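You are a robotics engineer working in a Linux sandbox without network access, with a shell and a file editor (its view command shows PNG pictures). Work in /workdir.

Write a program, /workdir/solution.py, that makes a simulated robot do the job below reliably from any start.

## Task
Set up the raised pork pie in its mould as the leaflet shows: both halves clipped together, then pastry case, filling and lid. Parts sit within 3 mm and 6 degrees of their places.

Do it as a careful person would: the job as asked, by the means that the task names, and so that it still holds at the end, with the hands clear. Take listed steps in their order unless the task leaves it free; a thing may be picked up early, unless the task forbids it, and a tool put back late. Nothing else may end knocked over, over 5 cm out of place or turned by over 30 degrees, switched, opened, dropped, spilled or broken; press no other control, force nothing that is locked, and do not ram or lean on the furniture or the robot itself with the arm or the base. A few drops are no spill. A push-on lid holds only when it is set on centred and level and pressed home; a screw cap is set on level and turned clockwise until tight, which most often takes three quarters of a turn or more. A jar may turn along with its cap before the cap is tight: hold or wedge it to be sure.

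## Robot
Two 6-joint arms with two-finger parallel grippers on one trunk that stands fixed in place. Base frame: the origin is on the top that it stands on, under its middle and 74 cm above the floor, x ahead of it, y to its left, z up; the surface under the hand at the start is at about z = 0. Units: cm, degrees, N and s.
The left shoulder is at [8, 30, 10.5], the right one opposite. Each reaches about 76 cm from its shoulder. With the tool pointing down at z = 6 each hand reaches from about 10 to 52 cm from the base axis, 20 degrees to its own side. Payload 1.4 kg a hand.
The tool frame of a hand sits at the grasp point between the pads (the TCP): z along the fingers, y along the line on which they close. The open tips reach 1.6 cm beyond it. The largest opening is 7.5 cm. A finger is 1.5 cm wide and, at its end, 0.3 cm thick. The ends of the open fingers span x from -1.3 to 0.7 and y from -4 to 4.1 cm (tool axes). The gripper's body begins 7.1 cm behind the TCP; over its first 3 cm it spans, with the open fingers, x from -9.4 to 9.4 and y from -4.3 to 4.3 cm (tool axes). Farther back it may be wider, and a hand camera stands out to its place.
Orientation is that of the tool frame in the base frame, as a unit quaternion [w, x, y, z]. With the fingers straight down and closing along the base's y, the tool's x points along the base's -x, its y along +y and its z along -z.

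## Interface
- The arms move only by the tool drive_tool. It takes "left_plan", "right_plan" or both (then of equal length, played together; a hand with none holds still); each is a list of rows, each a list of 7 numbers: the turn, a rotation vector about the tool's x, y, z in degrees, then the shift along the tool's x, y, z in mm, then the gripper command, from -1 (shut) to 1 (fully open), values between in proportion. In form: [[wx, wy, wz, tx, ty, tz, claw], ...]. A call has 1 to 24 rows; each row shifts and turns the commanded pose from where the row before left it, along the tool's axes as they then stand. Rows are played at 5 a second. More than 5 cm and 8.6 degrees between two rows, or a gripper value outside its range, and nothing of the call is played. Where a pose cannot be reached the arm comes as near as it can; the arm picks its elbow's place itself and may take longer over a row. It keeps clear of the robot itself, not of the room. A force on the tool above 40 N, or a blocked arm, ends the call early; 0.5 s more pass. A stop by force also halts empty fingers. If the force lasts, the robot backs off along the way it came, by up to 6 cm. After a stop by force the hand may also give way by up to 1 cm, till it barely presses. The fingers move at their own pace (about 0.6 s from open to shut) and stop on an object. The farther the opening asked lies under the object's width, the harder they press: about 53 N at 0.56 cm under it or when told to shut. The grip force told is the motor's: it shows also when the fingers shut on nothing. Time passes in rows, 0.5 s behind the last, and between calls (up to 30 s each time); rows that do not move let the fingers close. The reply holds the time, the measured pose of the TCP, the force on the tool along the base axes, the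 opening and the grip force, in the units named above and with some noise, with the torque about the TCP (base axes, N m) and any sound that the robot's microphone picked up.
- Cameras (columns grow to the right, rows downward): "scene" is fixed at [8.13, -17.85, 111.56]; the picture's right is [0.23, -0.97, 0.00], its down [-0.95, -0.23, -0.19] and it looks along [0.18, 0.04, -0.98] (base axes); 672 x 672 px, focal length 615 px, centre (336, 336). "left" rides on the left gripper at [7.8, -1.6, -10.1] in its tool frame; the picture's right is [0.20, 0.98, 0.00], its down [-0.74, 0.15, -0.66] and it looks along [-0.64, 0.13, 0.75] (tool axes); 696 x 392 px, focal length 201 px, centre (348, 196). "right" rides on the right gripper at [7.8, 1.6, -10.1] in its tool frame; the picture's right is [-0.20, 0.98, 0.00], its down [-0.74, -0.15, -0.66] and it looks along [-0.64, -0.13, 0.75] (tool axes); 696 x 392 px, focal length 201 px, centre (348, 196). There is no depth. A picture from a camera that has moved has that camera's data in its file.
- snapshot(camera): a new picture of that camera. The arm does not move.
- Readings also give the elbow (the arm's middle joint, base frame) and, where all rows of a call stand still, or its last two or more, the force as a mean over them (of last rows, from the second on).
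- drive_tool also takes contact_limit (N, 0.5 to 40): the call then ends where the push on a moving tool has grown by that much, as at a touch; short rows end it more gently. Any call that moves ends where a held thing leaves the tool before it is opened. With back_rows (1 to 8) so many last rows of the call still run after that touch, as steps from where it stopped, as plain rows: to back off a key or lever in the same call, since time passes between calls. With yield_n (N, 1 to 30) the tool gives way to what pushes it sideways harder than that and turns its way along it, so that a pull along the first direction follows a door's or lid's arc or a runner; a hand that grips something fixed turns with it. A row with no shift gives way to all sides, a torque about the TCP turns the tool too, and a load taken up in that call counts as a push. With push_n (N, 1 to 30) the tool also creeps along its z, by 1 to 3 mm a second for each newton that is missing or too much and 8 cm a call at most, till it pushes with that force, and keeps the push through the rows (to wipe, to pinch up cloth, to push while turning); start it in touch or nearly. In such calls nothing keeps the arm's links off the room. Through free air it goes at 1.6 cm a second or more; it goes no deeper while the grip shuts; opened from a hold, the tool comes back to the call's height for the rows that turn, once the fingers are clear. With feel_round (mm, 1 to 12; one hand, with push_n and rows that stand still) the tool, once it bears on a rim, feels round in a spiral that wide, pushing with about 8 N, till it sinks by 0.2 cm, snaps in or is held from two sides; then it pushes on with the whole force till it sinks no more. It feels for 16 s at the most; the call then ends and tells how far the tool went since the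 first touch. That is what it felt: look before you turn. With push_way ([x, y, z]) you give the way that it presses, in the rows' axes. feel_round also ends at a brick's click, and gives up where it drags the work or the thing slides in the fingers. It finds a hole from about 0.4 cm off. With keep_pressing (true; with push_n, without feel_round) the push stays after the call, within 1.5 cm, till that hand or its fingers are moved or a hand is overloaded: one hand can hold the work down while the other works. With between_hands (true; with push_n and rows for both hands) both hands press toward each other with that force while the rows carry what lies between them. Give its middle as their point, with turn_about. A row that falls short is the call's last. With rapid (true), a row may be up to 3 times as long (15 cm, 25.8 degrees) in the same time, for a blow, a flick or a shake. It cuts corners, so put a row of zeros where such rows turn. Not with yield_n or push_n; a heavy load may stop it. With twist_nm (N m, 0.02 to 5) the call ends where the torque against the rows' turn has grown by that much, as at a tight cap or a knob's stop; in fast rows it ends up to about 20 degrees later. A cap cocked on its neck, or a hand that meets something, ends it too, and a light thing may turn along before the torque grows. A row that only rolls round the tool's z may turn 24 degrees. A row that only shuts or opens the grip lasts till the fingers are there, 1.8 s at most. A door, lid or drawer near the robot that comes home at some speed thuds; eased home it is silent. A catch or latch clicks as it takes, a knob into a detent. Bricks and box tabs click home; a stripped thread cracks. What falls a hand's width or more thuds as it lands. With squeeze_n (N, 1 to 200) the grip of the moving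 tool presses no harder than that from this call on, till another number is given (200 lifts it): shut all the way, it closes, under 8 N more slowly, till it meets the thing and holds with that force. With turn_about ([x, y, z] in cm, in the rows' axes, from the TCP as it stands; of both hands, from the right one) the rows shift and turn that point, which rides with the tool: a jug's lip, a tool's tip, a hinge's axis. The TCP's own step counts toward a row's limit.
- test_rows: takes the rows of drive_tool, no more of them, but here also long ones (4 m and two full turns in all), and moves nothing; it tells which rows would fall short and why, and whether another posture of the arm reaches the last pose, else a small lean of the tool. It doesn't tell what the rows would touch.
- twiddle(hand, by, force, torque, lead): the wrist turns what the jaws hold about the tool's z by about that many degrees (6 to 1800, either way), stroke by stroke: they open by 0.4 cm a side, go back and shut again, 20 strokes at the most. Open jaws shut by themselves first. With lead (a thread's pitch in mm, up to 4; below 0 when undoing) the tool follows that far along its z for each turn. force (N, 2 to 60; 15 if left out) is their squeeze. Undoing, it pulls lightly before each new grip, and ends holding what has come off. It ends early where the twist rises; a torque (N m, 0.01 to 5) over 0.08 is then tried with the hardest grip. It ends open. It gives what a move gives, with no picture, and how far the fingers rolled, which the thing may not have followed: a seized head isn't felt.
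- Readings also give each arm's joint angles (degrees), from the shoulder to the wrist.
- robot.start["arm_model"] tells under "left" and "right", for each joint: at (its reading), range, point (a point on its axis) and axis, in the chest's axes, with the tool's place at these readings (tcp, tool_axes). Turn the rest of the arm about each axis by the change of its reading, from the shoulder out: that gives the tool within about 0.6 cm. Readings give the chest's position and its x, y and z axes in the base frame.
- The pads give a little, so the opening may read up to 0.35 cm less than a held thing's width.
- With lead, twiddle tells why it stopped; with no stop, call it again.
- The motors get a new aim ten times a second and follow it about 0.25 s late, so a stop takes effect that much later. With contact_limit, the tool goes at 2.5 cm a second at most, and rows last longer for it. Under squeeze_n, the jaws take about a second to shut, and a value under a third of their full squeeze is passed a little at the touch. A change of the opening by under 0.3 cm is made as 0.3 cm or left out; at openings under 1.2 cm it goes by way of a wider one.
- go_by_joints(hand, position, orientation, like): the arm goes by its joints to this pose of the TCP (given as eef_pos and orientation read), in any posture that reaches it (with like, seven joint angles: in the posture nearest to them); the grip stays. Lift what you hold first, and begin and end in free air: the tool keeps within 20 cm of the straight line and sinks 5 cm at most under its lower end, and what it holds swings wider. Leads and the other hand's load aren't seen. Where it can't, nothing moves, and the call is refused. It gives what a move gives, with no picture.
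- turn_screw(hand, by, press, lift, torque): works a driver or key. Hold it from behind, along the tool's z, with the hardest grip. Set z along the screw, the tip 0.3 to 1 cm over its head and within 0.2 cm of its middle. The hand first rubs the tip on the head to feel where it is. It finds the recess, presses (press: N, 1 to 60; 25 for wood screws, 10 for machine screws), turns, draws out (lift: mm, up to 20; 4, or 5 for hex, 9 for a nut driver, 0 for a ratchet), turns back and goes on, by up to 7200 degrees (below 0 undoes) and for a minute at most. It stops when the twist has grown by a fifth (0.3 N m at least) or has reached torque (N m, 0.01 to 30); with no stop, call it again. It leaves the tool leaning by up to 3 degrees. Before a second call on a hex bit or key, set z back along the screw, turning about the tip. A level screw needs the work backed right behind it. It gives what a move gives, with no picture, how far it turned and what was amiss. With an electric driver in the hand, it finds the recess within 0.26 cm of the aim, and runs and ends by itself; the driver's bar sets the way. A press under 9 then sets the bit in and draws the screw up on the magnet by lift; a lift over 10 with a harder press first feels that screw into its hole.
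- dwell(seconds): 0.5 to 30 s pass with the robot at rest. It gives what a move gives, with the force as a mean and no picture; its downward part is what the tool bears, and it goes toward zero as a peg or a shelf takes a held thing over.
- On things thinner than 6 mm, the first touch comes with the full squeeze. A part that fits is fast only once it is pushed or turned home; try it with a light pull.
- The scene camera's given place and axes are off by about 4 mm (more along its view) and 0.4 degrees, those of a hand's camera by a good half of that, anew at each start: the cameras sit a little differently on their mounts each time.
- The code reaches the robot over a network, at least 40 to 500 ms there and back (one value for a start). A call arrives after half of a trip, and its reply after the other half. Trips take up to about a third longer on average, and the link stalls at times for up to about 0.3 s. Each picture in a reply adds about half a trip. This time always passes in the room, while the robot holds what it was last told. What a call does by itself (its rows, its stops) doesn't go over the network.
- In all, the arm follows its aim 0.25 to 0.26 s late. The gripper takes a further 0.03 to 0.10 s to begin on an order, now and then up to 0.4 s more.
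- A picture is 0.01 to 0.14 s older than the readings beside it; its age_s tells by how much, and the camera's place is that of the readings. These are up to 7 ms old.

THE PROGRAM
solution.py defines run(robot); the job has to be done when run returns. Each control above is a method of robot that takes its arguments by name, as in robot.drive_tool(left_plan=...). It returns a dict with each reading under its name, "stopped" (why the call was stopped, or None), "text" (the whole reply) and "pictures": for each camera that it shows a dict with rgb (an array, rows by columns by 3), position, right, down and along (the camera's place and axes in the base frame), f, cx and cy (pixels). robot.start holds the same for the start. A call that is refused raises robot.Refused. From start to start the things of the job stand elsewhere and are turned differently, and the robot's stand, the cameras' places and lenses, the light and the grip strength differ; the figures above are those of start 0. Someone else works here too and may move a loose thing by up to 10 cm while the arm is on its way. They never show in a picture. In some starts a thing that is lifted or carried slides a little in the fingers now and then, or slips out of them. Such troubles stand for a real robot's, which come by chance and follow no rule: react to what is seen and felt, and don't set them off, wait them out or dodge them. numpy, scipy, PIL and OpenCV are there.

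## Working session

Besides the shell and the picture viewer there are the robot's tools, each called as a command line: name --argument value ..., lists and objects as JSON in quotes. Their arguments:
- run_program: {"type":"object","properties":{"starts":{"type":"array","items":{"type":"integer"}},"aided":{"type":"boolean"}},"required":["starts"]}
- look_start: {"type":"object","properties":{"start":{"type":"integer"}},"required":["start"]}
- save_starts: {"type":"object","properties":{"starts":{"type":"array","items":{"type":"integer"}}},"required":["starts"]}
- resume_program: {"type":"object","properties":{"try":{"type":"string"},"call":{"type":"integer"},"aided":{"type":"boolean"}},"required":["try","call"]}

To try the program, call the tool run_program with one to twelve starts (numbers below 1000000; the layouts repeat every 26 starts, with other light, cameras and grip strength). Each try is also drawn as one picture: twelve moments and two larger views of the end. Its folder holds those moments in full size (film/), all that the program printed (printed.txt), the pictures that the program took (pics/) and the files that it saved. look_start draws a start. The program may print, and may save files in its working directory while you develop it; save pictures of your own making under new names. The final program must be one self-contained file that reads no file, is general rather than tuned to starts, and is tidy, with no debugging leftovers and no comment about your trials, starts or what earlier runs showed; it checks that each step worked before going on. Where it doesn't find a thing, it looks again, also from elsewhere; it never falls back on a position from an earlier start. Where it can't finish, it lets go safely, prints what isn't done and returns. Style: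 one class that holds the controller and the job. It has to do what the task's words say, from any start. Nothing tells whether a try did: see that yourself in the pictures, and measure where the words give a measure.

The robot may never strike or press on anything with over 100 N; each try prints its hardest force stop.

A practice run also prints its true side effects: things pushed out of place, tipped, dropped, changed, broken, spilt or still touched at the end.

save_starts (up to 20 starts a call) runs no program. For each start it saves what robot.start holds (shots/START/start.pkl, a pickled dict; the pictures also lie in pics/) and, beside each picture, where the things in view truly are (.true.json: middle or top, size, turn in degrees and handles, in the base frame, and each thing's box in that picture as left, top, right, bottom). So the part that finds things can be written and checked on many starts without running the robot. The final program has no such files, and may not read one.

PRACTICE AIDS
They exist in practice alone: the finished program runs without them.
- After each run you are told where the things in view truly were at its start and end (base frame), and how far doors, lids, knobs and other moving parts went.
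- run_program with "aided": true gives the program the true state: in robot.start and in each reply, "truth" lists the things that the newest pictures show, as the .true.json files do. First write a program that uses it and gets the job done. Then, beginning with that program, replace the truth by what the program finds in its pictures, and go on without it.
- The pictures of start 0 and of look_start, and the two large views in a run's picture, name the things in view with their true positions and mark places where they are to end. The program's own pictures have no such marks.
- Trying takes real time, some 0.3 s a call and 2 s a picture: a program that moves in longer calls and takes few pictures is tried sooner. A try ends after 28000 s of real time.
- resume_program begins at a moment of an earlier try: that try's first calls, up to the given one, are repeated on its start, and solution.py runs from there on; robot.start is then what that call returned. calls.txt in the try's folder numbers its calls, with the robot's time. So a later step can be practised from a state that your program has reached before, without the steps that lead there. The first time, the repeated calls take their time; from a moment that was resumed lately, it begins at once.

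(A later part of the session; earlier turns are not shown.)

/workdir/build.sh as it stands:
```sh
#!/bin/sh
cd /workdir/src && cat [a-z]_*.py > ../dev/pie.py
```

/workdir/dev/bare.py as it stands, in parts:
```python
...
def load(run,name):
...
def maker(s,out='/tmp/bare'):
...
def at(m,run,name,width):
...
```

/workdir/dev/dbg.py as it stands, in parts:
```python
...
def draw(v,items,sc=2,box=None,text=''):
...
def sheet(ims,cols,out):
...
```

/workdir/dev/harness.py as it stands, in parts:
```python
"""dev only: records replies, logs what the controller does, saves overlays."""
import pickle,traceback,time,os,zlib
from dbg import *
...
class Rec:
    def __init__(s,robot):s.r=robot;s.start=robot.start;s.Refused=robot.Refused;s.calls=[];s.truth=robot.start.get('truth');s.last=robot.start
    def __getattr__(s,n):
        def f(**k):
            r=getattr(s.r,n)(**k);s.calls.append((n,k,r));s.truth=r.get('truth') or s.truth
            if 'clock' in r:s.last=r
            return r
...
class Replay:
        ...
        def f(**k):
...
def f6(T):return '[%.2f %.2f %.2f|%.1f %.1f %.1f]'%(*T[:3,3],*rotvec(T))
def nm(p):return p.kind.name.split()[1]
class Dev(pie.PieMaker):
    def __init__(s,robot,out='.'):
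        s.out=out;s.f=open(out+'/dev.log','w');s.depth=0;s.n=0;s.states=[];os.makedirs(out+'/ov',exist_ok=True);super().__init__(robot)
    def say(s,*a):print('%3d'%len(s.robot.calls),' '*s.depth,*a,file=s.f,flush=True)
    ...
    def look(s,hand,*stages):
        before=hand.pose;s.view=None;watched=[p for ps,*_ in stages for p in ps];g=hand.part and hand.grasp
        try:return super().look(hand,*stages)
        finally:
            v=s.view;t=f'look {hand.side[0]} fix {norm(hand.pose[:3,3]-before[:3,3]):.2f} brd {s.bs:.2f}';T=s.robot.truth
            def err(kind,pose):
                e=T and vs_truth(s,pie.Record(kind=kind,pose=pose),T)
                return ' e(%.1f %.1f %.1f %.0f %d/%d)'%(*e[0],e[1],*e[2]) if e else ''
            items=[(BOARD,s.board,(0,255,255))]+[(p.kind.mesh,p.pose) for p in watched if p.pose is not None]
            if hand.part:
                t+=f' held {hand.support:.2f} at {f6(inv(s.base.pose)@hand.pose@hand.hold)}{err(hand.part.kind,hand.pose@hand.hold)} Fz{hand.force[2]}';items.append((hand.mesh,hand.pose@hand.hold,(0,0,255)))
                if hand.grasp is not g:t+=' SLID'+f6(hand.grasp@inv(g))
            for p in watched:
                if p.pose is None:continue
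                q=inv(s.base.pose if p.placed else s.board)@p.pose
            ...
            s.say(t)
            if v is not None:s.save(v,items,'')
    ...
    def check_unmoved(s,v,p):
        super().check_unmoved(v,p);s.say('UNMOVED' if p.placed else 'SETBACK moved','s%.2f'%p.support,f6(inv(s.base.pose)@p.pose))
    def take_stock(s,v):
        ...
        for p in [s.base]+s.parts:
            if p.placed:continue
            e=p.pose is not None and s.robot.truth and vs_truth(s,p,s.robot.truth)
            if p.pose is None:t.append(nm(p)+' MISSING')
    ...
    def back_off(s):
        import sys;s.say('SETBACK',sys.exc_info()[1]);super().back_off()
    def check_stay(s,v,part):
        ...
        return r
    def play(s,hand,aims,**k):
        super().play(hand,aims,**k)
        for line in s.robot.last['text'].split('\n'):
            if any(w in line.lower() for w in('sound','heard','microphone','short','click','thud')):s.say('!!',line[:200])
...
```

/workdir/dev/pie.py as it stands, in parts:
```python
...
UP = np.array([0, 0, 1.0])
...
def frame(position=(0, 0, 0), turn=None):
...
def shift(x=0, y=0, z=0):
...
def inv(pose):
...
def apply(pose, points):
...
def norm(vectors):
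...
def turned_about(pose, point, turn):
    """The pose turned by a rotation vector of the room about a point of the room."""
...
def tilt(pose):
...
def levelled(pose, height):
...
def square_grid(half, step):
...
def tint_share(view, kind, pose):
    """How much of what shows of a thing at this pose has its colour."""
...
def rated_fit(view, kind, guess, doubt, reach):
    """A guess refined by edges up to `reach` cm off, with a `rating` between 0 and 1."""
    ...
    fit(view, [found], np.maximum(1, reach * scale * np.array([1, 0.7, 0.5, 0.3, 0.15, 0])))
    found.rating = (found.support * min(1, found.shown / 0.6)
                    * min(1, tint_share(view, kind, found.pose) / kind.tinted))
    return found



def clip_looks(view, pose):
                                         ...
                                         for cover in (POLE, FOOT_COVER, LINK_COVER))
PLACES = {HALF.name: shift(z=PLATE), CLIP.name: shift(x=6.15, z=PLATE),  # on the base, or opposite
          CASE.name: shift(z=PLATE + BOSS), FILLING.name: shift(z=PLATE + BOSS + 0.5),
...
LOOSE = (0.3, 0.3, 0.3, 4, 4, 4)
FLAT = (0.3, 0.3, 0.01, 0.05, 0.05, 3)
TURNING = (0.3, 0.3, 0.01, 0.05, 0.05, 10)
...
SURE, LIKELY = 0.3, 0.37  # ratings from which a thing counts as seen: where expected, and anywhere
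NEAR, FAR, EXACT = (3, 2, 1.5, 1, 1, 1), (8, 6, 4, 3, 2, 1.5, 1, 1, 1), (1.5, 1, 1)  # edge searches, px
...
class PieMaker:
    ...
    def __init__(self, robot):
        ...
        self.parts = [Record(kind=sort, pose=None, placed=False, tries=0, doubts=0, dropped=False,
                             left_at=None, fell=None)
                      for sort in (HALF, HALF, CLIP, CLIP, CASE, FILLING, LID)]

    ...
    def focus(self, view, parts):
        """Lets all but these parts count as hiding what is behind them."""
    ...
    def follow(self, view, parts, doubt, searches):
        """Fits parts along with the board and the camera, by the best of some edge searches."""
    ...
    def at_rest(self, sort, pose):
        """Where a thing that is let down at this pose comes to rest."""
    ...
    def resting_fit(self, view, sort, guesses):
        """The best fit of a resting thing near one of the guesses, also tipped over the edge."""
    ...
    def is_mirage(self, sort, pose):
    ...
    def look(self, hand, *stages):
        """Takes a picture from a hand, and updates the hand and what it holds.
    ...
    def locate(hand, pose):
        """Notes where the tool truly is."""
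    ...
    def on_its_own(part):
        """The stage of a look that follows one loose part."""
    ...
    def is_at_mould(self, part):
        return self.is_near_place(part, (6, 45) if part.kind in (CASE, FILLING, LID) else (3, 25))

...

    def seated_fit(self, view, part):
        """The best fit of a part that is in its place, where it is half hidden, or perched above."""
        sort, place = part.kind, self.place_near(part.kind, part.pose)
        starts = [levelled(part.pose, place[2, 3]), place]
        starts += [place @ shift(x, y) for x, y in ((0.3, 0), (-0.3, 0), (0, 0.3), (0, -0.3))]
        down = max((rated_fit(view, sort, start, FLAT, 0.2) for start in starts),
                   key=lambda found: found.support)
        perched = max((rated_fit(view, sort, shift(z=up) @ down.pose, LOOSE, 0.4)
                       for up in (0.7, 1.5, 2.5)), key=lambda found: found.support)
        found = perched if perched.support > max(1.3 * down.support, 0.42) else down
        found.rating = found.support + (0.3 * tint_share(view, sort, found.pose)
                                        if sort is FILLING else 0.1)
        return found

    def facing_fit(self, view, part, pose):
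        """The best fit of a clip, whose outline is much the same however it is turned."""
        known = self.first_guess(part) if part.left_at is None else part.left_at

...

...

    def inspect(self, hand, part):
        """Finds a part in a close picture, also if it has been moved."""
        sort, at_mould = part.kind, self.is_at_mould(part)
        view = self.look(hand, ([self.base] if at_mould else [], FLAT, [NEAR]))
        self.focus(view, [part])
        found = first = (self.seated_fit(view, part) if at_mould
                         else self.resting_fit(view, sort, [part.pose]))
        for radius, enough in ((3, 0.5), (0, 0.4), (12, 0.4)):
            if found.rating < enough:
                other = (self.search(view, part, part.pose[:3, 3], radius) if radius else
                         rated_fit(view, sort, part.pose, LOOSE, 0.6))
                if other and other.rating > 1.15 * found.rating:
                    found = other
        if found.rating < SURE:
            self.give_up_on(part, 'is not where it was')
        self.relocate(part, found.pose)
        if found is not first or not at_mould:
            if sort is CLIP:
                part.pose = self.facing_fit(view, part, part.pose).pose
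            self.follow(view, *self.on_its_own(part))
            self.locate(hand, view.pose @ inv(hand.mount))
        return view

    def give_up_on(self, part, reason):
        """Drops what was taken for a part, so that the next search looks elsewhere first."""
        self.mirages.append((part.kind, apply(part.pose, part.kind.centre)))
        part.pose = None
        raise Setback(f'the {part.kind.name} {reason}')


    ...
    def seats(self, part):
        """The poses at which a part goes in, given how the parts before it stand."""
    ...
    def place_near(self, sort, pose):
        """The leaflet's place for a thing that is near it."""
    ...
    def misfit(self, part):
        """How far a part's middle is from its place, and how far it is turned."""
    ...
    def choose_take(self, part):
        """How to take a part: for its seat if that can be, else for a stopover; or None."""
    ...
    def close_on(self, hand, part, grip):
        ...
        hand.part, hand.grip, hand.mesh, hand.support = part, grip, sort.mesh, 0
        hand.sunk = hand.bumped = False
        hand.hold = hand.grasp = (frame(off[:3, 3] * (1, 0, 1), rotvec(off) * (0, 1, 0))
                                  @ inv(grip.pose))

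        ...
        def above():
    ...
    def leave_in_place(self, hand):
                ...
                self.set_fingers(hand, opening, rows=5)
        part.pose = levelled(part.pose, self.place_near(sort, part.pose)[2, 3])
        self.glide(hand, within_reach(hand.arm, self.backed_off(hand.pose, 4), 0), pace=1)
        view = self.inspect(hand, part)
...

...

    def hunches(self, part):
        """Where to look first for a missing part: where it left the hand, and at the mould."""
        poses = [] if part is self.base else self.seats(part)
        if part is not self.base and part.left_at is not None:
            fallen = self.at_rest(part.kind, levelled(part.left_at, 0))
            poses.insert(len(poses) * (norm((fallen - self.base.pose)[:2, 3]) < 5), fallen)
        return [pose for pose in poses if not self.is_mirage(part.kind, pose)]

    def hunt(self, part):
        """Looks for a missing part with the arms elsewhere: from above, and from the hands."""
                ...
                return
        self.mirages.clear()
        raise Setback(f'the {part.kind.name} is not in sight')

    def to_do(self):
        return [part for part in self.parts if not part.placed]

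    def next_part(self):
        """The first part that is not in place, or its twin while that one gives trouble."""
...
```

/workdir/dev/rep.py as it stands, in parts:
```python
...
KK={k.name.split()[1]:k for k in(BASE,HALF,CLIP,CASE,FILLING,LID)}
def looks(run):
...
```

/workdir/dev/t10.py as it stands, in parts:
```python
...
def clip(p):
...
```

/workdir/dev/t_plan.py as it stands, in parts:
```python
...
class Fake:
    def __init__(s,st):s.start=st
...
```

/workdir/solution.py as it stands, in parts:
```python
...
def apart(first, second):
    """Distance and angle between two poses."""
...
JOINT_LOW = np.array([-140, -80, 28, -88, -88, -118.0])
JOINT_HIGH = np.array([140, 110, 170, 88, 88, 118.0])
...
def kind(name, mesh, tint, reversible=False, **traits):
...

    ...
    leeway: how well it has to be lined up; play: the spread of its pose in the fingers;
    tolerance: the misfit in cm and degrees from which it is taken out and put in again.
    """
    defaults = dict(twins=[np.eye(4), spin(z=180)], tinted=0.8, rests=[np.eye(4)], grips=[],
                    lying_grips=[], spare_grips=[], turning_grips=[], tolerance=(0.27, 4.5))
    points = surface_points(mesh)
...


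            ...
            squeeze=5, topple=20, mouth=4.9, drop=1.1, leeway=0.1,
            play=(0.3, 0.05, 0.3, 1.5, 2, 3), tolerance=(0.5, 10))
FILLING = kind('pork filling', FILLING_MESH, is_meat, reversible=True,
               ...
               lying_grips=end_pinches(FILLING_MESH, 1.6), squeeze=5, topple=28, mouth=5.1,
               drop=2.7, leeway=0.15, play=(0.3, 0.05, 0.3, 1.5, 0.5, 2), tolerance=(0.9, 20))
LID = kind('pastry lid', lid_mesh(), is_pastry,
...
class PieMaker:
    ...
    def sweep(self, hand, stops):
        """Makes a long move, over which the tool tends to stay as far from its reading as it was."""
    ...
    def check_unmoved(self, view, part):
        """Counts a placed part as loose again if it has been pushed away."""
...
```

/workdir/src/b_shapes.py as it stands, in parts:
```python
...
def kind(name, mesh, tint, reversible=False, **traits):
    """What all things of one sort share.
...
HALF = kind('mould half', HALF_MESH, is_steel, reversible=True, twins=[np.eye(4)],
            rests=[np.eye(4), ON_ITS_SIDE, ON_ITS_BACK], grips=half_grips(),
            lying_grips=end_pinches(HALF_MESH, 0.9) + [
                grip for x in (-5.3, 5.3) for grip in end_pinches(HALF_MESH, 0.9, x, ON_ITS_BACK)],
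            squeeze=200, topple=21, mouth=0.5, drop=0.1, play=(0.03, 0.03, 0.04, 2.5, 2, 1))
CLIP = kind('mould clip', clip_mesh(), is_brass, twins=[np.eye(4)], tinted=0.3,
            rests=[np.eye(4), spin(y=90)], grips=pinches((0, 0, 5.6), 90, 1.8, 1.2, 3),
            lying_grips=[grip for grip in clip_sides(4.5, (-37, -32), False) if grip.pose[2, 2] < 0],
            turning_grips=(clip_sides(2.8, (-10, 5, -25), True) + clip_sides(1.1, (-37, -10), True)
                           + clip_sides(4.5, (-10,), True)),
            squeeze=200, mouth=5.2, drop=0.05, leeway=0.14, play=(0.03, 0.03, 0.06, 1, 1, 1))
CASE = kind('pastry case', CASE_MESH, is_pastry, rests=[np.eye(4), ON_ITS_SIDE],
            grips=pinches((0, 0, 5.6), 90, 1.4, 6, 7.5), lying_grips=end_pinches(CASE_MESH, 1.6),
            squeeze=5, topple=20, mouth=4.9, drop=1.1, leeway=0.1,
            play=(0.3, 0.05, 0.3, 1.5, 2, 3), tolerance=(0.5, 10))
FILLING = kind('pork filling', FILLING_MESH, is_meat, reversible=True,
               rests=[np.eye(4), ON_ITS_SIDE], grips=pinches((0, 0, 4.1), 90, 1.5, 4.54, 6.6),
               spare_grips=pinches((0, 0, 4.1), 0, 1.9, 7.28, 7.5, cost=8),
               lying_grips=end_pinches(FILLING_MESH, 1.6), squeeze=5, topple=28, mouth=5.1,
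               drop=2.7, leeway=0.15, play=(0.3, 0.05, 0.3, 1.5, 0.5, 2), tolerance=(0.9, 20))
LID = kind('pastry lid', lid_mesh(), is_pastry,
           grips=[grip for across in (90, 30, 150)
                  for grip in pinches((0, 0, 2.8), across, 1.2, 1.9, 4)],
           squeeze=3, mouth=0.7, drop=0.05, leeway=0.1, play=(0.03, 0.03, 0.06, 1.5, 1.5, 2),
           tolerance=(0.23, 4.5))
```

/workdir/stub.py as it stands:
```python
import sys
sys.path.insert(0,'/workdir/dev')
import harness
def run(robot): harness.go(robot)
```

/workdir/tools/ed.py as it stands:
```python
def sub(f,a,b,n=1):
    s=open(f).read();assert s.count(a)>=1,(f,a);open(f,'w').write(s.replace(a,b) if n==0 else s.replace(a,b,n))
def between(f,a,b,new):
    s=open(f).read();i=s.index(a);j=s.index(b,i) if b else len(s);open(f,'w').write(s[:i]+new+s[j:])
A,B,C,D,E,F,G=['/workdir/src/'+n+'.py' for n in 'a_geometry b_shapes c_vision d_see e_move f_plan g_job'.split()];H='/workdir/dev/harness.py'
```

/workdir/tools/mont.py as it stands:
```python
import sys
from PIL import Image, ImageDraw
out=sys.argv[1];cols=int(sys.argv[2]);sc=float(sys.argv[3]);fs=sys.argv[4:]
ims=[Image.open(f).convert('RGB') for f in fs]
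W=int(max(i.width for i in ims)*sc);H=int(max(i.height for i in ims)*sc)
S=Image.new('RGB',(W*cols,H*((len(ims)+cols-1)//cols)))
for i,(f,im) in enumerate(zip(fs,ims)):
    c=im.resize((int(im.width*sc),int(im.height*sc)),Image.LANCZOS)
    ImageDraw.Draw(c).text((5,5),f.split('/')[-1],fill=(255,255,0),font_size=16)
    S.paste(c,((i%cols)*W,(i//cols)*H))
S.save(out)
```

```bash
cd /workdir/dev && cat rep.py && cat t_rel.py | head -40 && ls ../runs | tr '\n' ' '
```

```text
"""replay helper: world(run) -> iterate looks with a PieMaker set to the recorded state"""
import sys,pickle,glob
from dbg import *
class Fake:
    def __init__(s,st):s.start=st
KK={k.name.split()[1]:k for k in(BASE,HALF,CLIP,CASE,FILLING,LID)}
def looks(run):
    d=glob.glob(f'/workdir/runs/{run}')+glob.glob(f'/workdir/runs/{run}*');d=d[0];st,calls=pickle.load(open(d+'/calls.pkl','rb'));m=PieMaker(Fake(st))
    for s in pickle.load(open(d+'/states.pkl','rb')):
        r=calls[s['call']-1][2]
        if s['side'] not in r.get('pictures',{}):continue
        h=[h for h in m.hands if h.side==s['side']][0];m.board=s['board'];todo=list(s['parts'])
        for o in m.hands:o.part=None
        for p in [m.base]+m.parts:
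            e=next((e for e in todo if e[0]==p.kind.name.split()[1]),None);p.pose,p.placed=None,False
            if e:p.pose,p.placed=e[1:];todo=[x for x in todo if x is not e]
        h.pose,h.width,h.mount=s['tool'],s['width'],inv(s['tool'])@s['cam'];h.read=joints_for(h.arm,h.pose);h.offset=np.zeros(6)
        v=view_of(r['pictures'][s['side']],m.gains[s['side']]);v.pose=s['cam'];v.covers=v.blockers=[]
        v.riders=[(a,inv(h.mount)@b) for a,b in m.hand_covers(h)]
        if s['held']:
            k=KK[s['held'][0]];h.part=next(p for p in m.parts if p.kind is k and p.pose is None);h.hold=inv(h.pose)@s['held'][1];h.grasp=s['grasp'];h.mesh=k.mesh;h.sunk=h.bumped=False
        yield s['call'],m,h,v,r.get('truth'),s
"""true place of filling/case/lid just before and after release"""
import sys,pickle,glob,re
from dbg import *
for d in sorted(glob.glob('/workdir/runs/0[12]*')):
    try:L=open(d+'/dev.log').read().split('\n')
    except Exception:continue
    hits=[(i,l) for i,l in enumerate(L) if 'SEATED' in l and sys.argv[1] in l.split('TRUE')[0]]
    if not hits:continue
    st,calls=pickle.load(open(d+'/calls.pkl','rb'))
    for i,l in hits:
        c=int(l.split()[0]);b=[x for x in L[:i] if ' held ' in x][-1];c0=int(b.split()[0])
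        f=lambda c:' '.join(x+')' for x in true_on_base(calls[c-1][2].get('truth')).split(') ') if x[:3] in sys.argv[2:])
        print(d[14:],re.search(r'at (\[.*?\])',b).group(1),f(c0),'->',f(c))
002_start1 004_start0 005_start0 006_start1 006_start4 006_start6 007_start1 008_start1 009_start27 010_start14 010_start4 011_start4 012_start4 013_start30 014_start4 015_start4 016_start4 017_start4 018_start4 018_start40 019_start4 020_start12 020_start14 020_start4 021_start14 022_start0 022_start24 022_start8 023_start16 023_start2 023_start21 024_start1 024_start16 024_start2 024_start21 026_start1 026_start10 026_start2 026_start3 027_start2 028_start10 028_start3 028_start5 029_start11 029_start7 
```

```bash
cd /workdir && PYTHONPATH=tools python3 - <<'E'
from ed import *
between(D,'    def seated_fit(self','    def facing_fit(','''    def seated_fit(self, view, part):
        """The best fit of a part that is in its place, where it is half hidden, or perched above."""
        sort, place = part.kind, self.place_near(part.kind, part.pose)

        def best(starts, doubt, reach):
            fits = [rated_fit(view, sort, start, doubt, reach) for start in starts]
            return max(fits, key=lambda found: found.support * found.tinted)

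        starts = [place @ shift(x, y) for x, y in ((0, 0), (0.3, 0), (-0.3, 0), (0, 0.3), (0, -0.3))]
        down = best([levelled(part.pose, place[2, 3]), *starts], FLAT, 0.2)
        perched = best([part.pose] + [shift(z=up) @ down.pose for up in (0.7, 1.5, 2.5)], LOOSE, 0.4)
        found = perched if perched.support > max(1.3 * down.support, 0.42) else down
        found.rating = (found.support + (0.3 if sort is FILLING else 0.1)) * found.tinted
        return found

''')
sub(C,'''    found.rating = (found.support * min(1, found.shown / 0.6)
                    * min(1, tint_share(view, kind, found.pose) / kind.tinted))
    return found


''','''    found.tinted = min(1, tint_share(view, kind, found.pose) / kind.tinted)
    found.rating = found.support * min(1, found.shown / 0.6) * found.tinted
    return found

''')
E
./build.sh; cd dev && cat > t_empty.py <<'E'
"""seated_fit on present and absent parts"""
from rep import *
import os
for d in sorted(glob.glob('/workdir/runs/'+sys.argv[1])):
    run=os.path.basename(d)
    if not os.path.exists(d+'/states.pkl'):continue
    L={int(l.split()[0]):l.split()[2] for l in open(d+'/dev.log') if 'SEATED' in l and ' True ' in l};out=[]
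    for c,m,h,v,T,s in looks(run):
        if c not in L or h.part:continue
        k=KK[L[c]];ps=[p for p in m.parts if p.kind is k and not p.placed and p.pose is not None]
        if not ps:continue
        p=min(ps,key=lambda p:m.misfit(p)[0]);m.focus(v,[p]);f=m.seated_fit(v,p);p.pose=f.pose;p.placed=True
        t='%s +%.2f(t%.1f)'%(L[c][:3],f.rating,f.tinted)
        if m.to_do():
            q=m.to_do()[0];q.pose=None;q.pose=m.seats(q)[0];m.focus(v,[q]);f=m.seated_fit(v,q);t+=' -%.2f(t%.1f)'%(f.rating,f.tinted)
        out.append(t)
    print(run,' | '.join(out),flush=True)
E
OMP_NUM_THREADS=1 python3 t_empty.py '02[2-8]*'
```

```text
022_start0 hal +0.68(t1.0) -0.42(t1.0) | hal +0.65(t1.0) -0.00(t0.0) | cli +0.71(t1.0) -0.00(t0.0) | cli +0.62(t1.0) -0.01(t0.0) | cas +0.78(t1.0) -0.00(t0.0) | fil +0.81(t1.0) -0.23(t0.6) | lid +0.61(t1.0)
022_start24 hal +0.56(t1.0) -0.36(t1.0)
022_start8 hal +0.67(t1.0) -0.42(t1.0) | hal +0.68(t1.0) -0.00(t0.0) | cli +0.71(t1.0) -0.00(t0.0) | cli +0.57(t1.0) -0.03(t0.1) | cas +0.77(t1.0) -0.00(t0.0)
023_start16 hal +0.68(t1.0) -0.42(t1.0) | hal +0.64(t1.0) -0.00(t0.0) | cli +0.65(t1.0) -0.53(t1.0) | cli +0.64(t1.0) -0.02(t0.0) | cas +0.26(t0.7) -0.03(t0.1)
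023_start2 hal +0.71(t1.0) -0.41(t1.0) | hal +0.66(t1.0) -0.00(t0.0) | cli +0.69(t1.0) -0.00(t0.0)
023_start21 
024_start1 
024_start16 hal +0.68(t1.0) -0.37(t1.0) | hal +0.63(t1.0) -0.00(t0.0) | cli +0.66(t1.0) -0.00(t0.0) | cli +0.63(t1.0) -0.01(t0.0) | cas +0.77(t1.0) -0.00(t0.0) | fil +0.75(t1.0) -0.25(t0.6) | lid +0.71(t1.0)
024_start2 hal +0.73(t1.0) -0.39(t1.0) | hal +0.66(t1.0) -0.00(t0.0) | cli +0.70(t1.0) -0.00(t0.0) | cli +0.64(t1.0) -0.01(t0.0) | cas +0.74(t1.0) -0.00(t0.0)
024_start21 hal +0.61(t1.0) -0.34(t1.0) | hal +0.46(t0.9) -0.00(t0.0) | cli +0.55(t1.0) -0.10(t0.3) | cli +0.65(t1.0) -0.06(t0.2) | cas +0.73(t1.0) -0.00(t0.0) | fil +0.77(t1.0) -0.18(t0.6) | lid +0.58(t1.0)
026_start1 hal +0.38(t1.0) -0.29(t1.0) | hal +0.53(t1.0) -0.00(t0.0) | cli +0.70(t1.0) -0.00(t0.0) | cli +0.68(t1.0) -0.11(t0.2) | cas +0.76(t1.0) -0.00(t0.0) | fil +0.73(t1.0) -0.25(t0.7)
026_start10 hal +0.56(t1.0) -0.33(t1.0) | hal +0.48(t1.0) -0.00(t0.0) | cli +0.60(t1.0) -0.00(t0.0)
026_start2 hal +0.71(t1.0) -0.39(t1.0) | hal +0.66(t1.0) -0.00(t0.0) | cli +0.71(t1.0) -0.00(t0.0) | cli +0.64(t1.0) -0.06(t0.1) | cas +0.75(t1.0) -0.00(t0.0) | fil +0.63(t1.0) -0.25(t0.6) | lid +0.65(t1.0)
026_start3 hal +0.66(t1.0) -0.42(t1.0) | hal +0.59(t1.0) -0.00(t0.0) | cli +0.67(t1.0) -0.00(t0.0)
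028_start10 hal +0.51(t1.0) -0.36(t1.0) | hal +0.41(t0.9) -0.00(t0.0) | cli +0.50(t1.0) -0.00(t0.0) | cli +0.43(t1.0) -0.07(t0.2) | cas +0.72(t1.0) -0.00(t0.0) | fil +0.57(t1.0) -0.20(t0.6) | lid +0.52(t1.0)
028_start3 hal +0.68(t1.0) -0.45(t1.0) | hal +0.62(t1.0) -0.00(t0.0) | cli +0.70(t1.0) -0.00(t0.0) | cli +0.64(t1.0) -0.03(t0.1) | cas +0.75(t1.0) -0.00(t0.0) | fil +0.63(t1.0) -0.33(t0.6) | lid +0.61(t1.0)
028_start5 hal +0.67(t1.0) -0.46(t1.0) | hal +0.65(t1.0) -0.00(t0.0) | cli +0.68(t1.0) -0.00(t0.0) | cli +0.60(t1.0) -0.02(t0.0) | cas +0.74(t1.0) -0.00(t0.0) | fil +0.65(t1.0) -0.25(t0.6) | lid +0.65(t1.0)
```

```bash
cd /workdir && PYTHONPATH=tools python3 - <<'E'
from ed import *
sub(D,"else 0.1)) * found.tinted\n","else 0.1)) * found.tinted ** 2\n")
sub(D,'''    def facing_fit(''','''    def askew_fit(self, view, part):
        """The best fit of a part that has fallen onto the mould and is caught on its rim."""
        sort, place = part.kind, self.place_near(part.kind, part.pose)
        middle = apply(place, sort.mesh.middle)
        starts = [frame(aside + up * UP) @ turned_about(place, middle, turn)
                  for aside in square_grid(1.5, 1.5) for up in np.arange(1, sort.mouth + 1.1, 1.4)
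                  for turn in square_grid(18, 18)]
        for doubt, reach, count in ((ASKEW, 0.9, 6), (LOOSE, 0.4, 1)):
            fits = sorted((rated_fit(view, sort, start, doubt, reach) for start in starts),
                          key=lambda found: -found.rating)
            starts = [found.pose for found in fits[:count]]
        return fits[0]

    def facing_fit(''')
sub(D,"FLAT = (0.3","ASKEW = (1, 1, 1, 12, 12, 12)\nFLAT = (0.3")
between(D,'    def inspect(self','    def give_up_on(','''    def inspect(self, hand, part):
        """Finds a part in a close picture, also if it has been moved or has fallen."""
        sort = part.kind
        at_mould = self.is_at_mould(part) and (part.put_in or sort is not HALF)
        view = self.look(hand, ([self.base] if at_mould else [], FLAT, [NEAR]))
        self.focus(view, [part])
        found = first = (self.seated_fit(view, part) if at_mould
                         else self.resting_fit(view, sort, [part.pose]))
        searches = [(0.5, lambda: self.search(view, part, part.pose[:3, 3], 3)),
                    (0.4, lambda: rated_fit(view, sort, part.pose, LOOSE, 0.6)),
                    (0.4, lambda: at_mould and sort in FOODS and self.askew_fit(view, part)),
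                    (0.4, lambda: self.search(view, part, part.pose[:3, 3], 12))]
        for enough, search in searches:
            other = found.rating < enough and search()
            if other and other.rating > 1.15 * found.rating:
                found = other
        if found.rating < SURE:
            self.give_up_on(part, 'is not where it was')
        part.pose = found.pose
        if found is not first or not at_mould:
            if sort is CLIP:
                part.pose = self.facing_fit(view, part, part.pose).pose
            self.follow(view, *self.on_its_own(part))
            self.locate(hand, view.pose @ inv(hand.mount))
        return view

''')
sub(D,"if part.kind in (CASE, FILLING, LID) else (3, 25))","if part.kind in FOODS else (3, 25))")
sub(D,"PLACES = {","FOODS = (CASE, FILLING, LID)\nPLACES = {")
sub(D,"left_at=None, fell=None)","put_in=False, left_at=None, fell=None)")
sub(G,"        hand.sunk = hand.bumped = False\n","        hand.sunk = hand.bumped = part.put_in = False\n")
sub(G,"        part.pose = levelled(part.pose, self.place_near(sort, part.pose)[2, 3])\n","        part.pose, part.put_in = levelled(part.pose, self.place_near(sort, part.pose)[2, 3]), True\n")
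between(G,'    def hunches(self','    def hunt(self','''    def hunches(self, part):
        """Where to look first for a missing part: where it left the hand, and at the mould."""
        poses = self.seats(part) if part.put_in or part.kind in FOODS else []
        if part.left_at is not None:
            fallen = self.at_rest(part.kind, levelled(part.left_at, 0))
            poses.insert(len(poses) * (norm((fallen - self.base.pose)[:2, 3]) < 6), fallen)
        return [pose for pose in poses if not self.is_mirage(part.kind, pose)]

''')
sub(G,'''        self.mirages.clear()
        raise''','''        self.mirages.clear()
        if part is not self.base and part.put_in:
            print(f'The {part.kind.name} was let go in its place, and shows nowhere else.')
            part.pose, part.placed, part.doubts = self.seats(part)[0], True, 2
        raise''')
E
./build.sh; cat > /tmp/a7.py <<'E'
import sys;sys.path.insert(0,'/workdir/dev')
from bare import *
m=maker(7);R='029_start7'
m.base.pose=frame((31,-3.7,1.5),(0,0,-88))
for p in m.parts[:4]:p.pose=None
for p in m.parts[:4]:p.pose=m.seats(p)[0];p.placed=True
c=m.parts[4]
for n in ('336_right','352_right','371_left','374_left','392_right','457_right'):
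    c.pose=m.seats(c)[0];h=at(m,R,n,7.5);t=time.time()
    try:m.inspect(h,c);print(n,'%.0fs'%(time.time()-t),harness.f6(inv(m.base.pose)@c.pose),tilt(c.pose),m.choose_take(c) is not None)
    except Setback as e:print(n,e);m.mirages.clear()
E
cd dev; OMP_NUM_THREADS=1 python3 /tmp/a7.py; cut -c1-200 /tmp/bare/dev.log; python3 ../tools/mont.py /tmp/m1.png 3 0.45 /tmp/bare/ov/{336,352,371,374,392,457}.jpg
```

```text
336  look r fix 0.41 brd 0.87 base 0.63/0.6[1.76 2.07 -1.5]
336  inspect case 0.28 [1.78 1.66 2.20|0.0 0.0 -2.3] Traceback (most recent call last):
  File "/tmp/a7.py", line 10, in <module>
    try:m.inspect(h,c);print(n,'%.0fs'%(time.time()-t),harness.f6(inv(m.base.pose)@c.pose),tilt(c.pose),m.choose_take(c) is not None)
                                                                                                        ~~~~~~~~~~~~~^^^
  File "/workdir/dev/harness.py", line 71, in choose_take
    s.say('take',nm(part),t.hand.side,'%.1f'%t.cost,f6(t.on_part@POINTING_DOWN),'aside' if t.seat is None else '',joints_for(t.hand.arm,part.pose@t.on_part).round());return t
                                                                                           ^^^^^^
AttributeError: 'types.SimpleNamespace' object has no attribute 'seat'
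Traceback (most recent call last):
  File "/workdir/dev/../tools/mont.py", line 4, in <module>
    ims=[Image.open(f).convert('RGB') for f in fs]
         ~~~~~~~~~~^^^
FileNotFoundError: [Errno 2] No such file or directory: '/tmp/bare/ov/352.jpg'
```

View /tmp/m1.png

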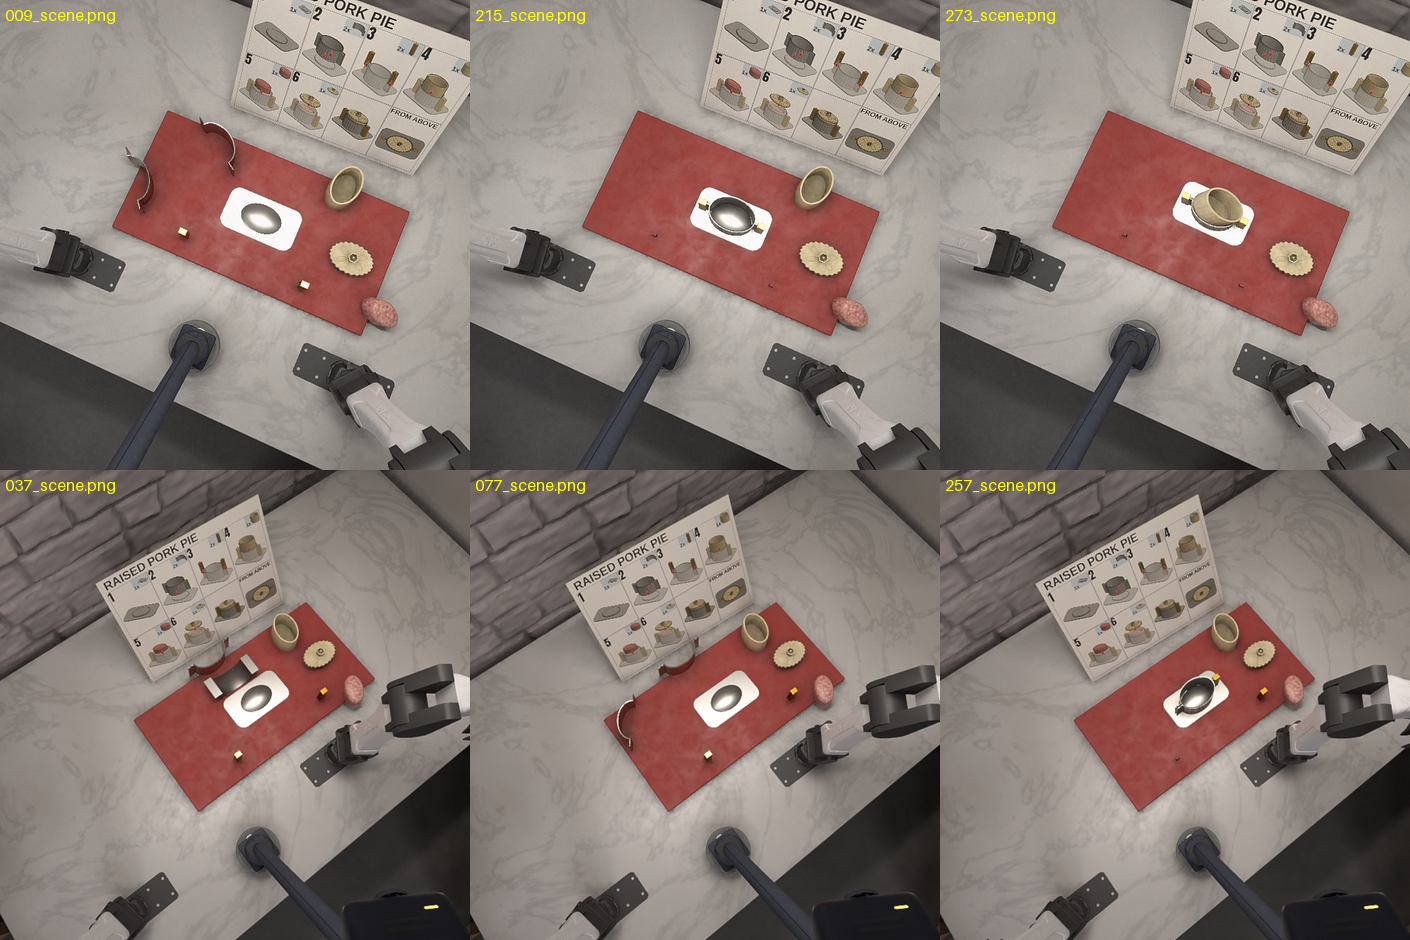

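```bash
cd /workdir && PYTHONPATH=tools python3 - <<'E'
from ed import *
sub(H,"'aside' if t.seat is None else ''","'TRUE-UP' if not hasattr(t,'seat') else 'aside' if t.seat is None else ''")
E
cat > /tmp/a7.py <<'E'
import sys;sys.path.insert(0,'/workdir/dev')
from bare import *
m=maker(7);R='029_start7'
m.base.pose=frame((31,-3.7,1.5),(0,0,-88))
for p in m.parts[:4]:p.pose=None
for p in m.parts[:4]:p.pose=m.seats(p)[0];p.placed=True
c=m.parts[4];ims=[]
for n in ('336_right','352_right','371_left','374_left','392_right','457_right'):
    c.pose=m.seats(c)[0];h=at(m,R,n,7.5);t=time.time()
    v=m.look(h,([m.base],FLAT,[NEAR]));m.focus(v,[c])
    a=m.seated_fit(v,c);b=m.askew_fit(v,c)
    print(n,'%.0fs'%(time.time()-t),*['%.2f s%.2f sh%.2f t%.2f %s'%(f.rating,f.support,f.shown,f.tinted,harness.f6(inv(m.base.pose)@f.pose)) for f in(a,b)])
    ims.append(draw(v,[(CASE.mesh,a.pose,(0,255,255))],1.5,(150,0,550,300),n));ims.append(draw(v,[(CASE.mesh,b.pose)],1.5,(150,0,550,300)))
sheet(ims,4,'/tmp/m1.png')
E
cd dev; OMP_NUM_THREADS=1 python3 /tmp/a7.py
```

```text
336_right 5s 0.38 s0.28 sh0.96 t1.00 [0.03 -0.40 0.70|0.0 -0.0 -0.9] 0.43 s0.43 sh0.94 t1.00 [-0.85 -0.69 3.79|-16.0 19.1 3.5]
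352_right 5s 0.84 s0.74 sh0.76 t1.00 [-0.16 -0.21 0.70|-0.0 -0.0 -0.3] 0.51 s0.51 sh0.90 t1.00 [-0.99 -0.12 1.21|0.5 0.9 -3.9]
371_left 4s 0.86 s0.76 sh0.57 t1.00 [-0.08 -0.20 0.70|-0.0 -0.0 -0.5] 0.59 s0.76 sh0.53 t0.88 [1.47 0.12 4.63|-0.4 9.1 -5.6]
374_left 5s 0.71 s0.61 sh0.59 t1.00 [-0.26 -0.24 0.70|0.0 -0.0 -0.3] 0.49 s0.50 sh0.59 t1.00 [-0.13 -0.24 0.57|3.0 -0.0 2.8]
392_right 3s 0.93 s0.83 sh0.06 t1.00 [-0.26 -0.15 0.70|0.0 0.0 0.0] 0.11 s0.58 sh0.12 t1.00 [-0.57 0.27 4.29|10.1 20.7 4.5]
457_right 1s 0.00 s0.00 sh0.00 t0.00 [0.00 -0.00 0.70|0.0 0.0 0.0] 0.00 s0.00 sh0.00 t0.00 [2.37 -0.59 1.97|18.5 -17.5 -0.0]
```

View /tmp/m1.png

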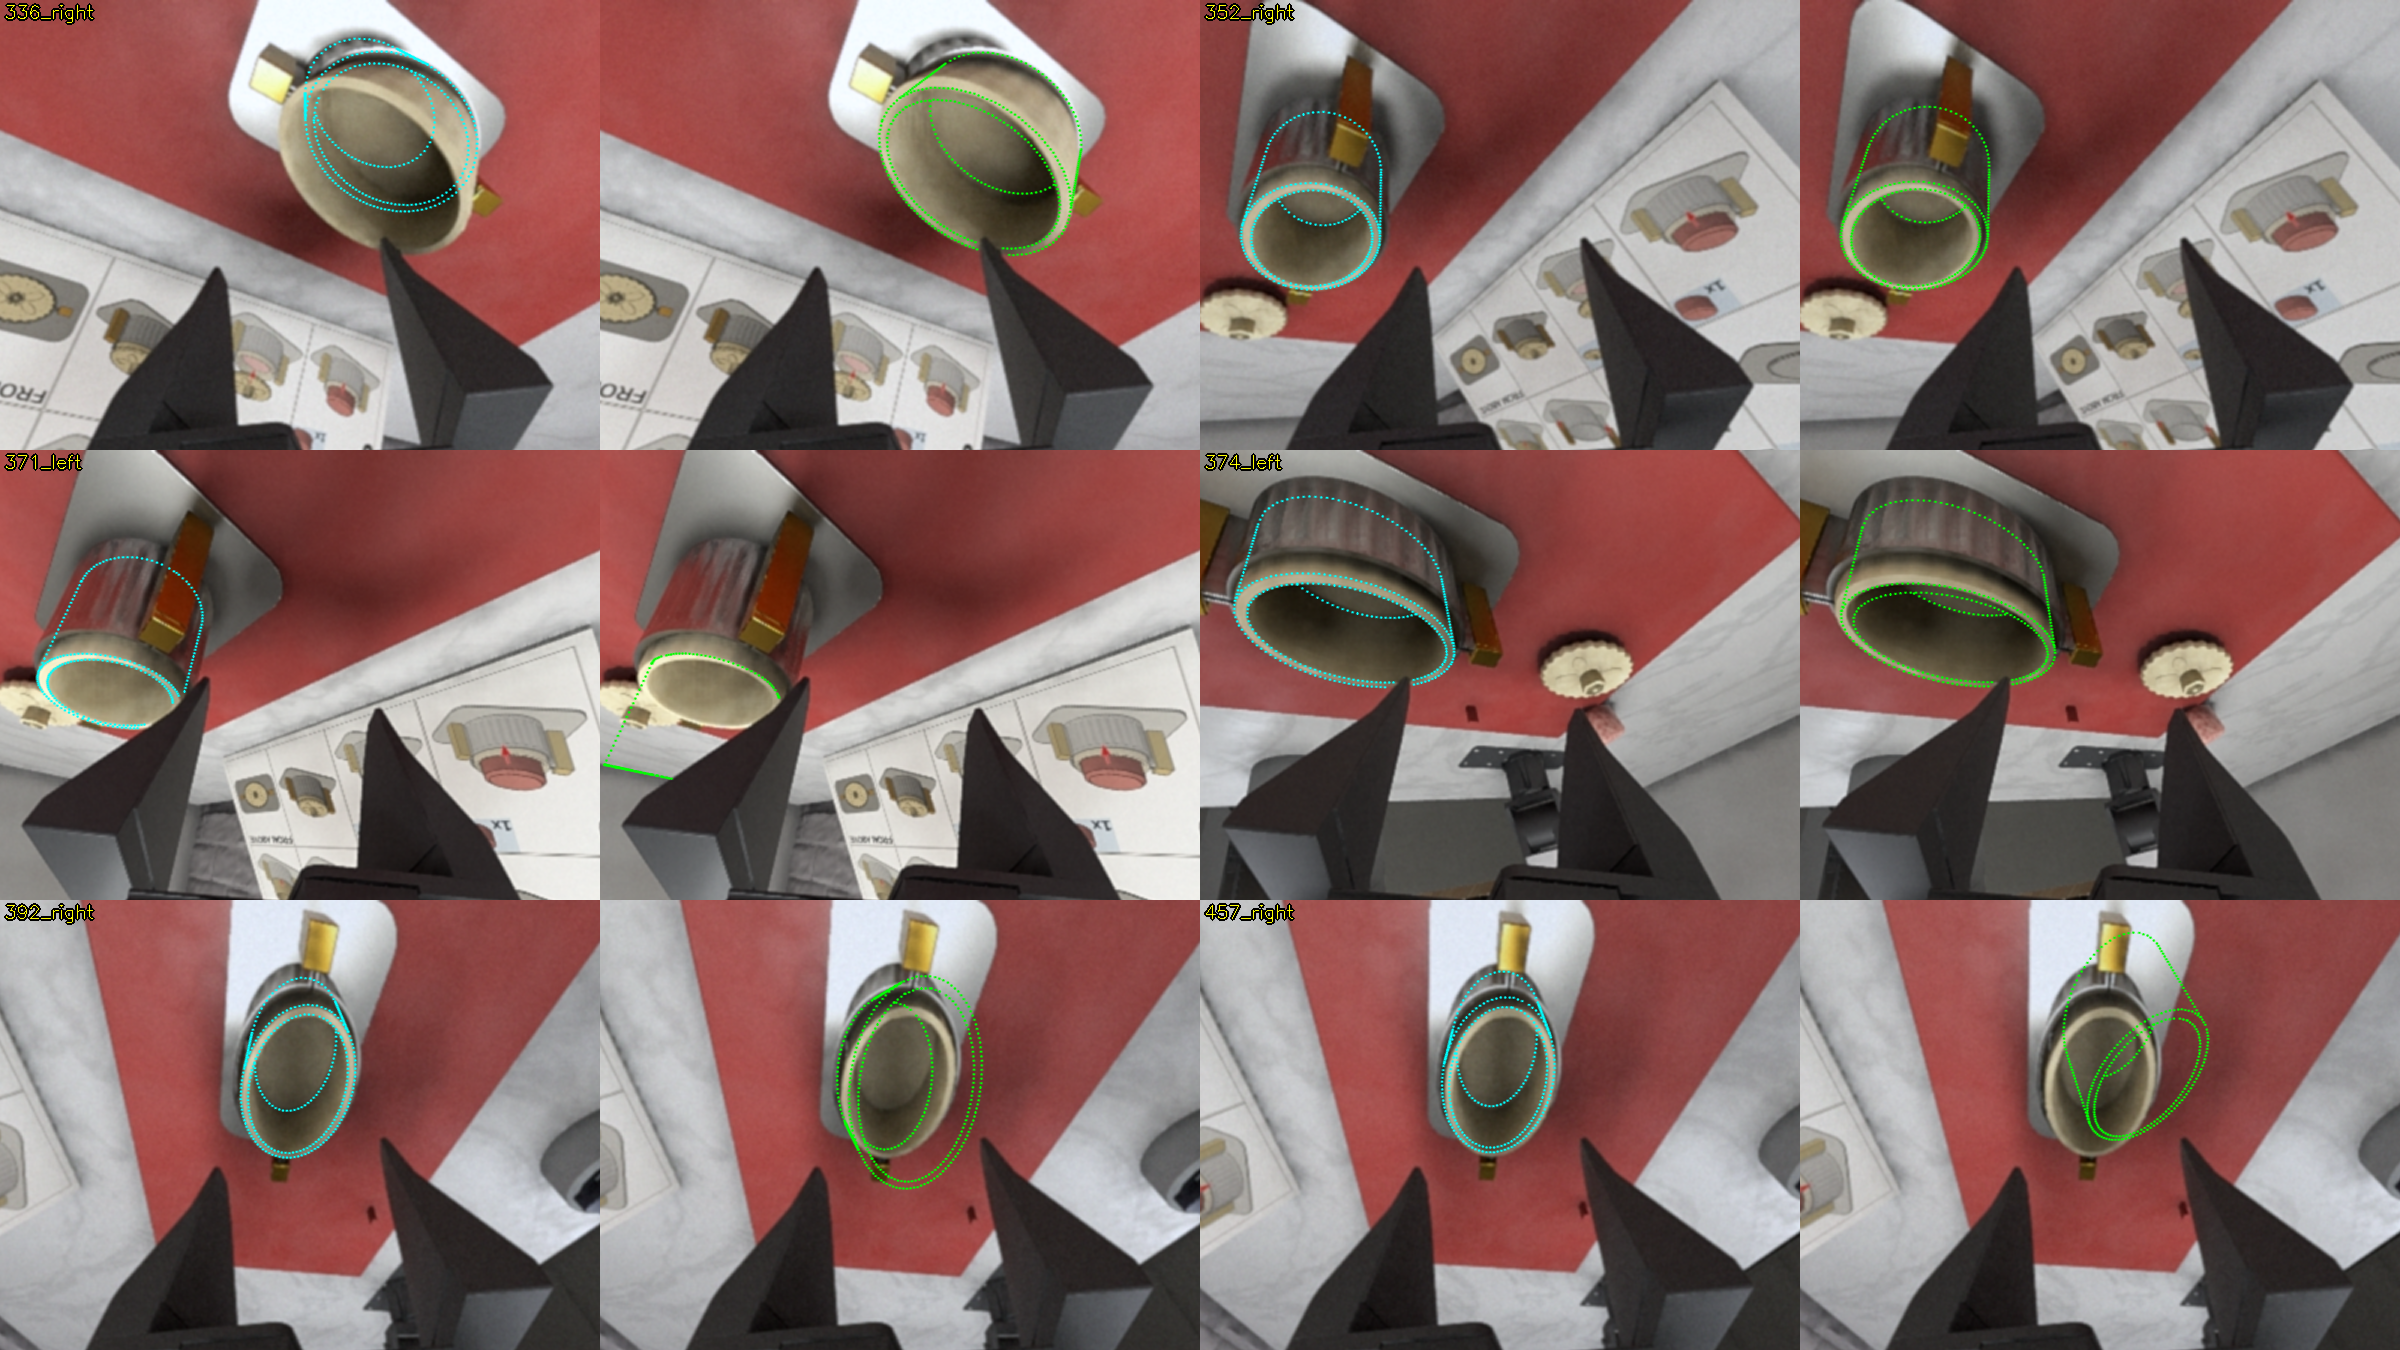

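```bash
cd /workdir && PYTHONPATH=tools python3 - <<'E'
from ed import *
sub(D,"(found.support + (0.3 if sort is FILLING else 0.1)) * found.tinted ** 2","(found.support + sort.allowance) * found.tinted ** 2")
sub(D,"((ASKEW, 0.9, 6), (LOOSE, 0.4, 1))","((ASKEW, 0.9, 16), (ASKEW, 0.7, 5), (LOOSE, 0.4, 1))")
sub(D,"(0.4, lambda: at_mould and","(0.5, lambda: at_mould and")
sub(B,"    tolerance: the misfit in cm and degrees from which it is taken out and put in again.\n","    tolerance: the misfit in cm and degrees from which it is corrected;\n    allowance: what is added to its rating in its place, for edges that are faint there.\n")
sub(B,"turning_grips=[], tolerance=(0.27, 4.5))","turning_grips=[], tolerance=(0.25, 4.5),\n                    allowance=0.1)")
sub(B,"tolerance=(0.5, 10))","tolerance=(0.5, 10), allowance=-0.1)")
sub(B,"tolerance=(0.9, 20))","tolerance=(0.9, 20),\n               allowance=0.3)")
sub(H,'''            r=getattr(s.r,n)(**k);s.calls''','''            key=[q for q in k if q.endswith('_plan')]
            drop=n=='drive_tool' and s.drop is not None and s.drop[0]-len(k[key[0]])<=0
            if n=='drive_tool' and s.drop is not None:
                s.drop[0]-=len(k[key[0]])
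                if drop:
                    for row in k[key[0]][-3:]:row[6]=s.drop[1]
                    s.drop=None
            r=getattr(s.r,n)(**k)
            if drop:r=dict(r);r['stopped']='injected: the held thing left the tool'
            s.calls''')
sub(H,"s.Refused=robot.Refused;","s.Refused=robot.Refused;s.drop=None;")
sub(H,'''    def play(s,hand,aims,**k):
        super().play(hand,aims,**k)
''','''    def sweep(s,hand,stops):
        k=hand.part and nm(hand.part)
        if k and s.cfg.get(k) and tilt(hand.pose@hand.hold)<30 and hand.grip.rest is None and any(hand.grip is g for g in hand.part.kind.grips):
            s.cfg[k]-=1;s.inject=s.rng.uniform(*s.cfg.get('frac',(.3,1)))
        super().sweep(hand,stops)
    inject=0
    def step(s):
        if s.setbacks>=s.cfg.get('max',7):raise RuntimeError('too many setbacks')
        if s.cfg.get('until') and s.to_do() and nm(s.next_part())==s.cfg['until']:raise RuntimeError('far enough')
        super().step()
    setbacks=0
    def hunt(s,part):
        s.say('HUNT',nm(part));s.setbacks+=2;super().hunt(part)
    def facing_fit(s,v,part,pose):
        r=super().facing_fit(v,part,pose);s.say(' facing','x',r.pose[:3,0].round(1),'z',r.pose[:3,2].round(1),'s%.2f'%r.support);return r
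    def play(s,hand,aims,**k):
        if s.inject:
            aims=aims[:max(4,int(len(aims)*s.inject))];s.say('INJECT',nm(hand.part),'%.2f'%s.inject);s.inject=0;s.setbacks-=1
            if len(aims)%24 in(1,2):aims=aims[:-2]
            s.robot.drop=[len(aims),min(1,(hand.grip.width+1.5)/3.75-1)]
            try:super().play(hand,aims,**k)
            finally:hand.aim=np.clip(aims[-1],JOINT_LOW+1,JOINT_HIGH-1)
        super().play(hand,aims,**k)
''')
sub(H,"import sys;s.say('SETBACK',sys.exc_info()[1]);","import sys;s.setbacks+=1;s.say('SETBACK',sys.exc_info()[1]);")
sub(H,"os.makedirs(out+'/ov',exist_ok=True);super().__init__(robot)","os.makedirs(out+'/ov',exist_ok=True);super().__init__(robot);s.cfg=json.load(open('/workdir/dev/inject.json'));s.rng=np.random.default_rng(zlib.crc32(robot.start['pictures']['scene']['rgb'].tobytes()))")
sub(H,"import pickle,traceback,time,os,zlib","import pickle,traceback,time,os,zlib,json")
sub(H,"""        super().check_unmoved(v,p);s.say('UNMOVED' if p.placed else 'SETBACK moved','s%.2f'%p.support,f6(inv(s.base.pose)@p.pose))""","""        super().check_unmoved(v,p);s.say(' unmoved' if p.placed else 'DOUBT moved',nm(p),'s%.2f'%p.support,f6(inv(s.base.pose)@p.pose))""")
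sub(H,"t=f'look {hand.side[0]}","t=f'look {hand.side[0]}")
sub(H,"t+=' SLID'+f6(hand.grasp@inv(g))","t+=' SLID'+f6(hand.grasp@inv(g)) if sum(apart(hand.grasp,g))>.02 else ''")
sub(H,"            if p.placed:continue\n","            if p.placed or any(p is h.part for h in s.hands):continue\n")
E
sed -i 's/"SETBACK\\|SEATED\\|Error\\|!!/"SETBACK\\|SEATED\\|Error\\|INJECT\\|HUNT\\|DOUBT\\|!!/' tools/sum.sh
./build.sh; echo '{"clip":3,"until":"case","frac":[0.25,1.0],"max":6}' > dev/inject.json; cd dev; OMP_NUM_THREADS=1 python3 /tmp/a7.py | head -2; OMP_NUM_THREADS=1 python3 t_plan.py 0 1 21 24; cp ../stub.py ../solution.py; python3 - <<'E'
import json
t=json.load(open('/workdir/shots/0/pics/000_scene.true.json'))['things']
print([x for x in t if 'fill' in x['name'] or 'clip' in x['name']][::2])
E
```

```text
336_right 5s 0.18 s0.28 sh0.96 t1.00 [0.03 -0.40 0.70|0.0 -0.0 -0.9] 0.43 s0.43 sh0.94 t1.00 [-0.85 -0.69 3.79|-16.0 19.0 3.5]
352_right 5s 0.64 s0.74 sh0.76 t1.00 [-0.16 -0.21 0.70|-0.0 -0.0 -0.3] 0.65 s0.65 sh0.91 t1.00 [-0.30 -0.59 0.83|-4.2 0.3 4.0]
0 0s half:r2 half:r2 clip:r3 clip:r3 case:r4 filling:r1* filling:r3 lid:r2
1 0s half:l4 half:l2 clip:r2 clip:r1* clip:l3 case:r2 filling:r2 lid:r2
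21 1s half:l1* half:r2 half:r5 clip:r3 clip:r1* clip:l3 case:r4 filling:r1* filling:r3 lid:r2
24 0s half:r1* half:r2 half:r3 clip:r4 clip:r3 case:r4 filling:r1* filling:r3 lid:r2
[{'name': 'mould clip', 'centre': [24.5, -14.0, 4.3], 'size': [1.6, 1.2, 5.6], 'yaw': -90.0, 'tilt': 0, 'foot_top_z': [1.5, 7.1], 'box': [330, 352, 340, 366]}, {'name': 'pork filling', 'centre': [16.8, -48.5, 2.3], 'size': [7.4, 4.6, 4.1], 'yaw': 92.0, 'tilt': 90, 'foot_top_z': [-0.4, 5.0], 'box': [497, 432, 518, 440]}]
```

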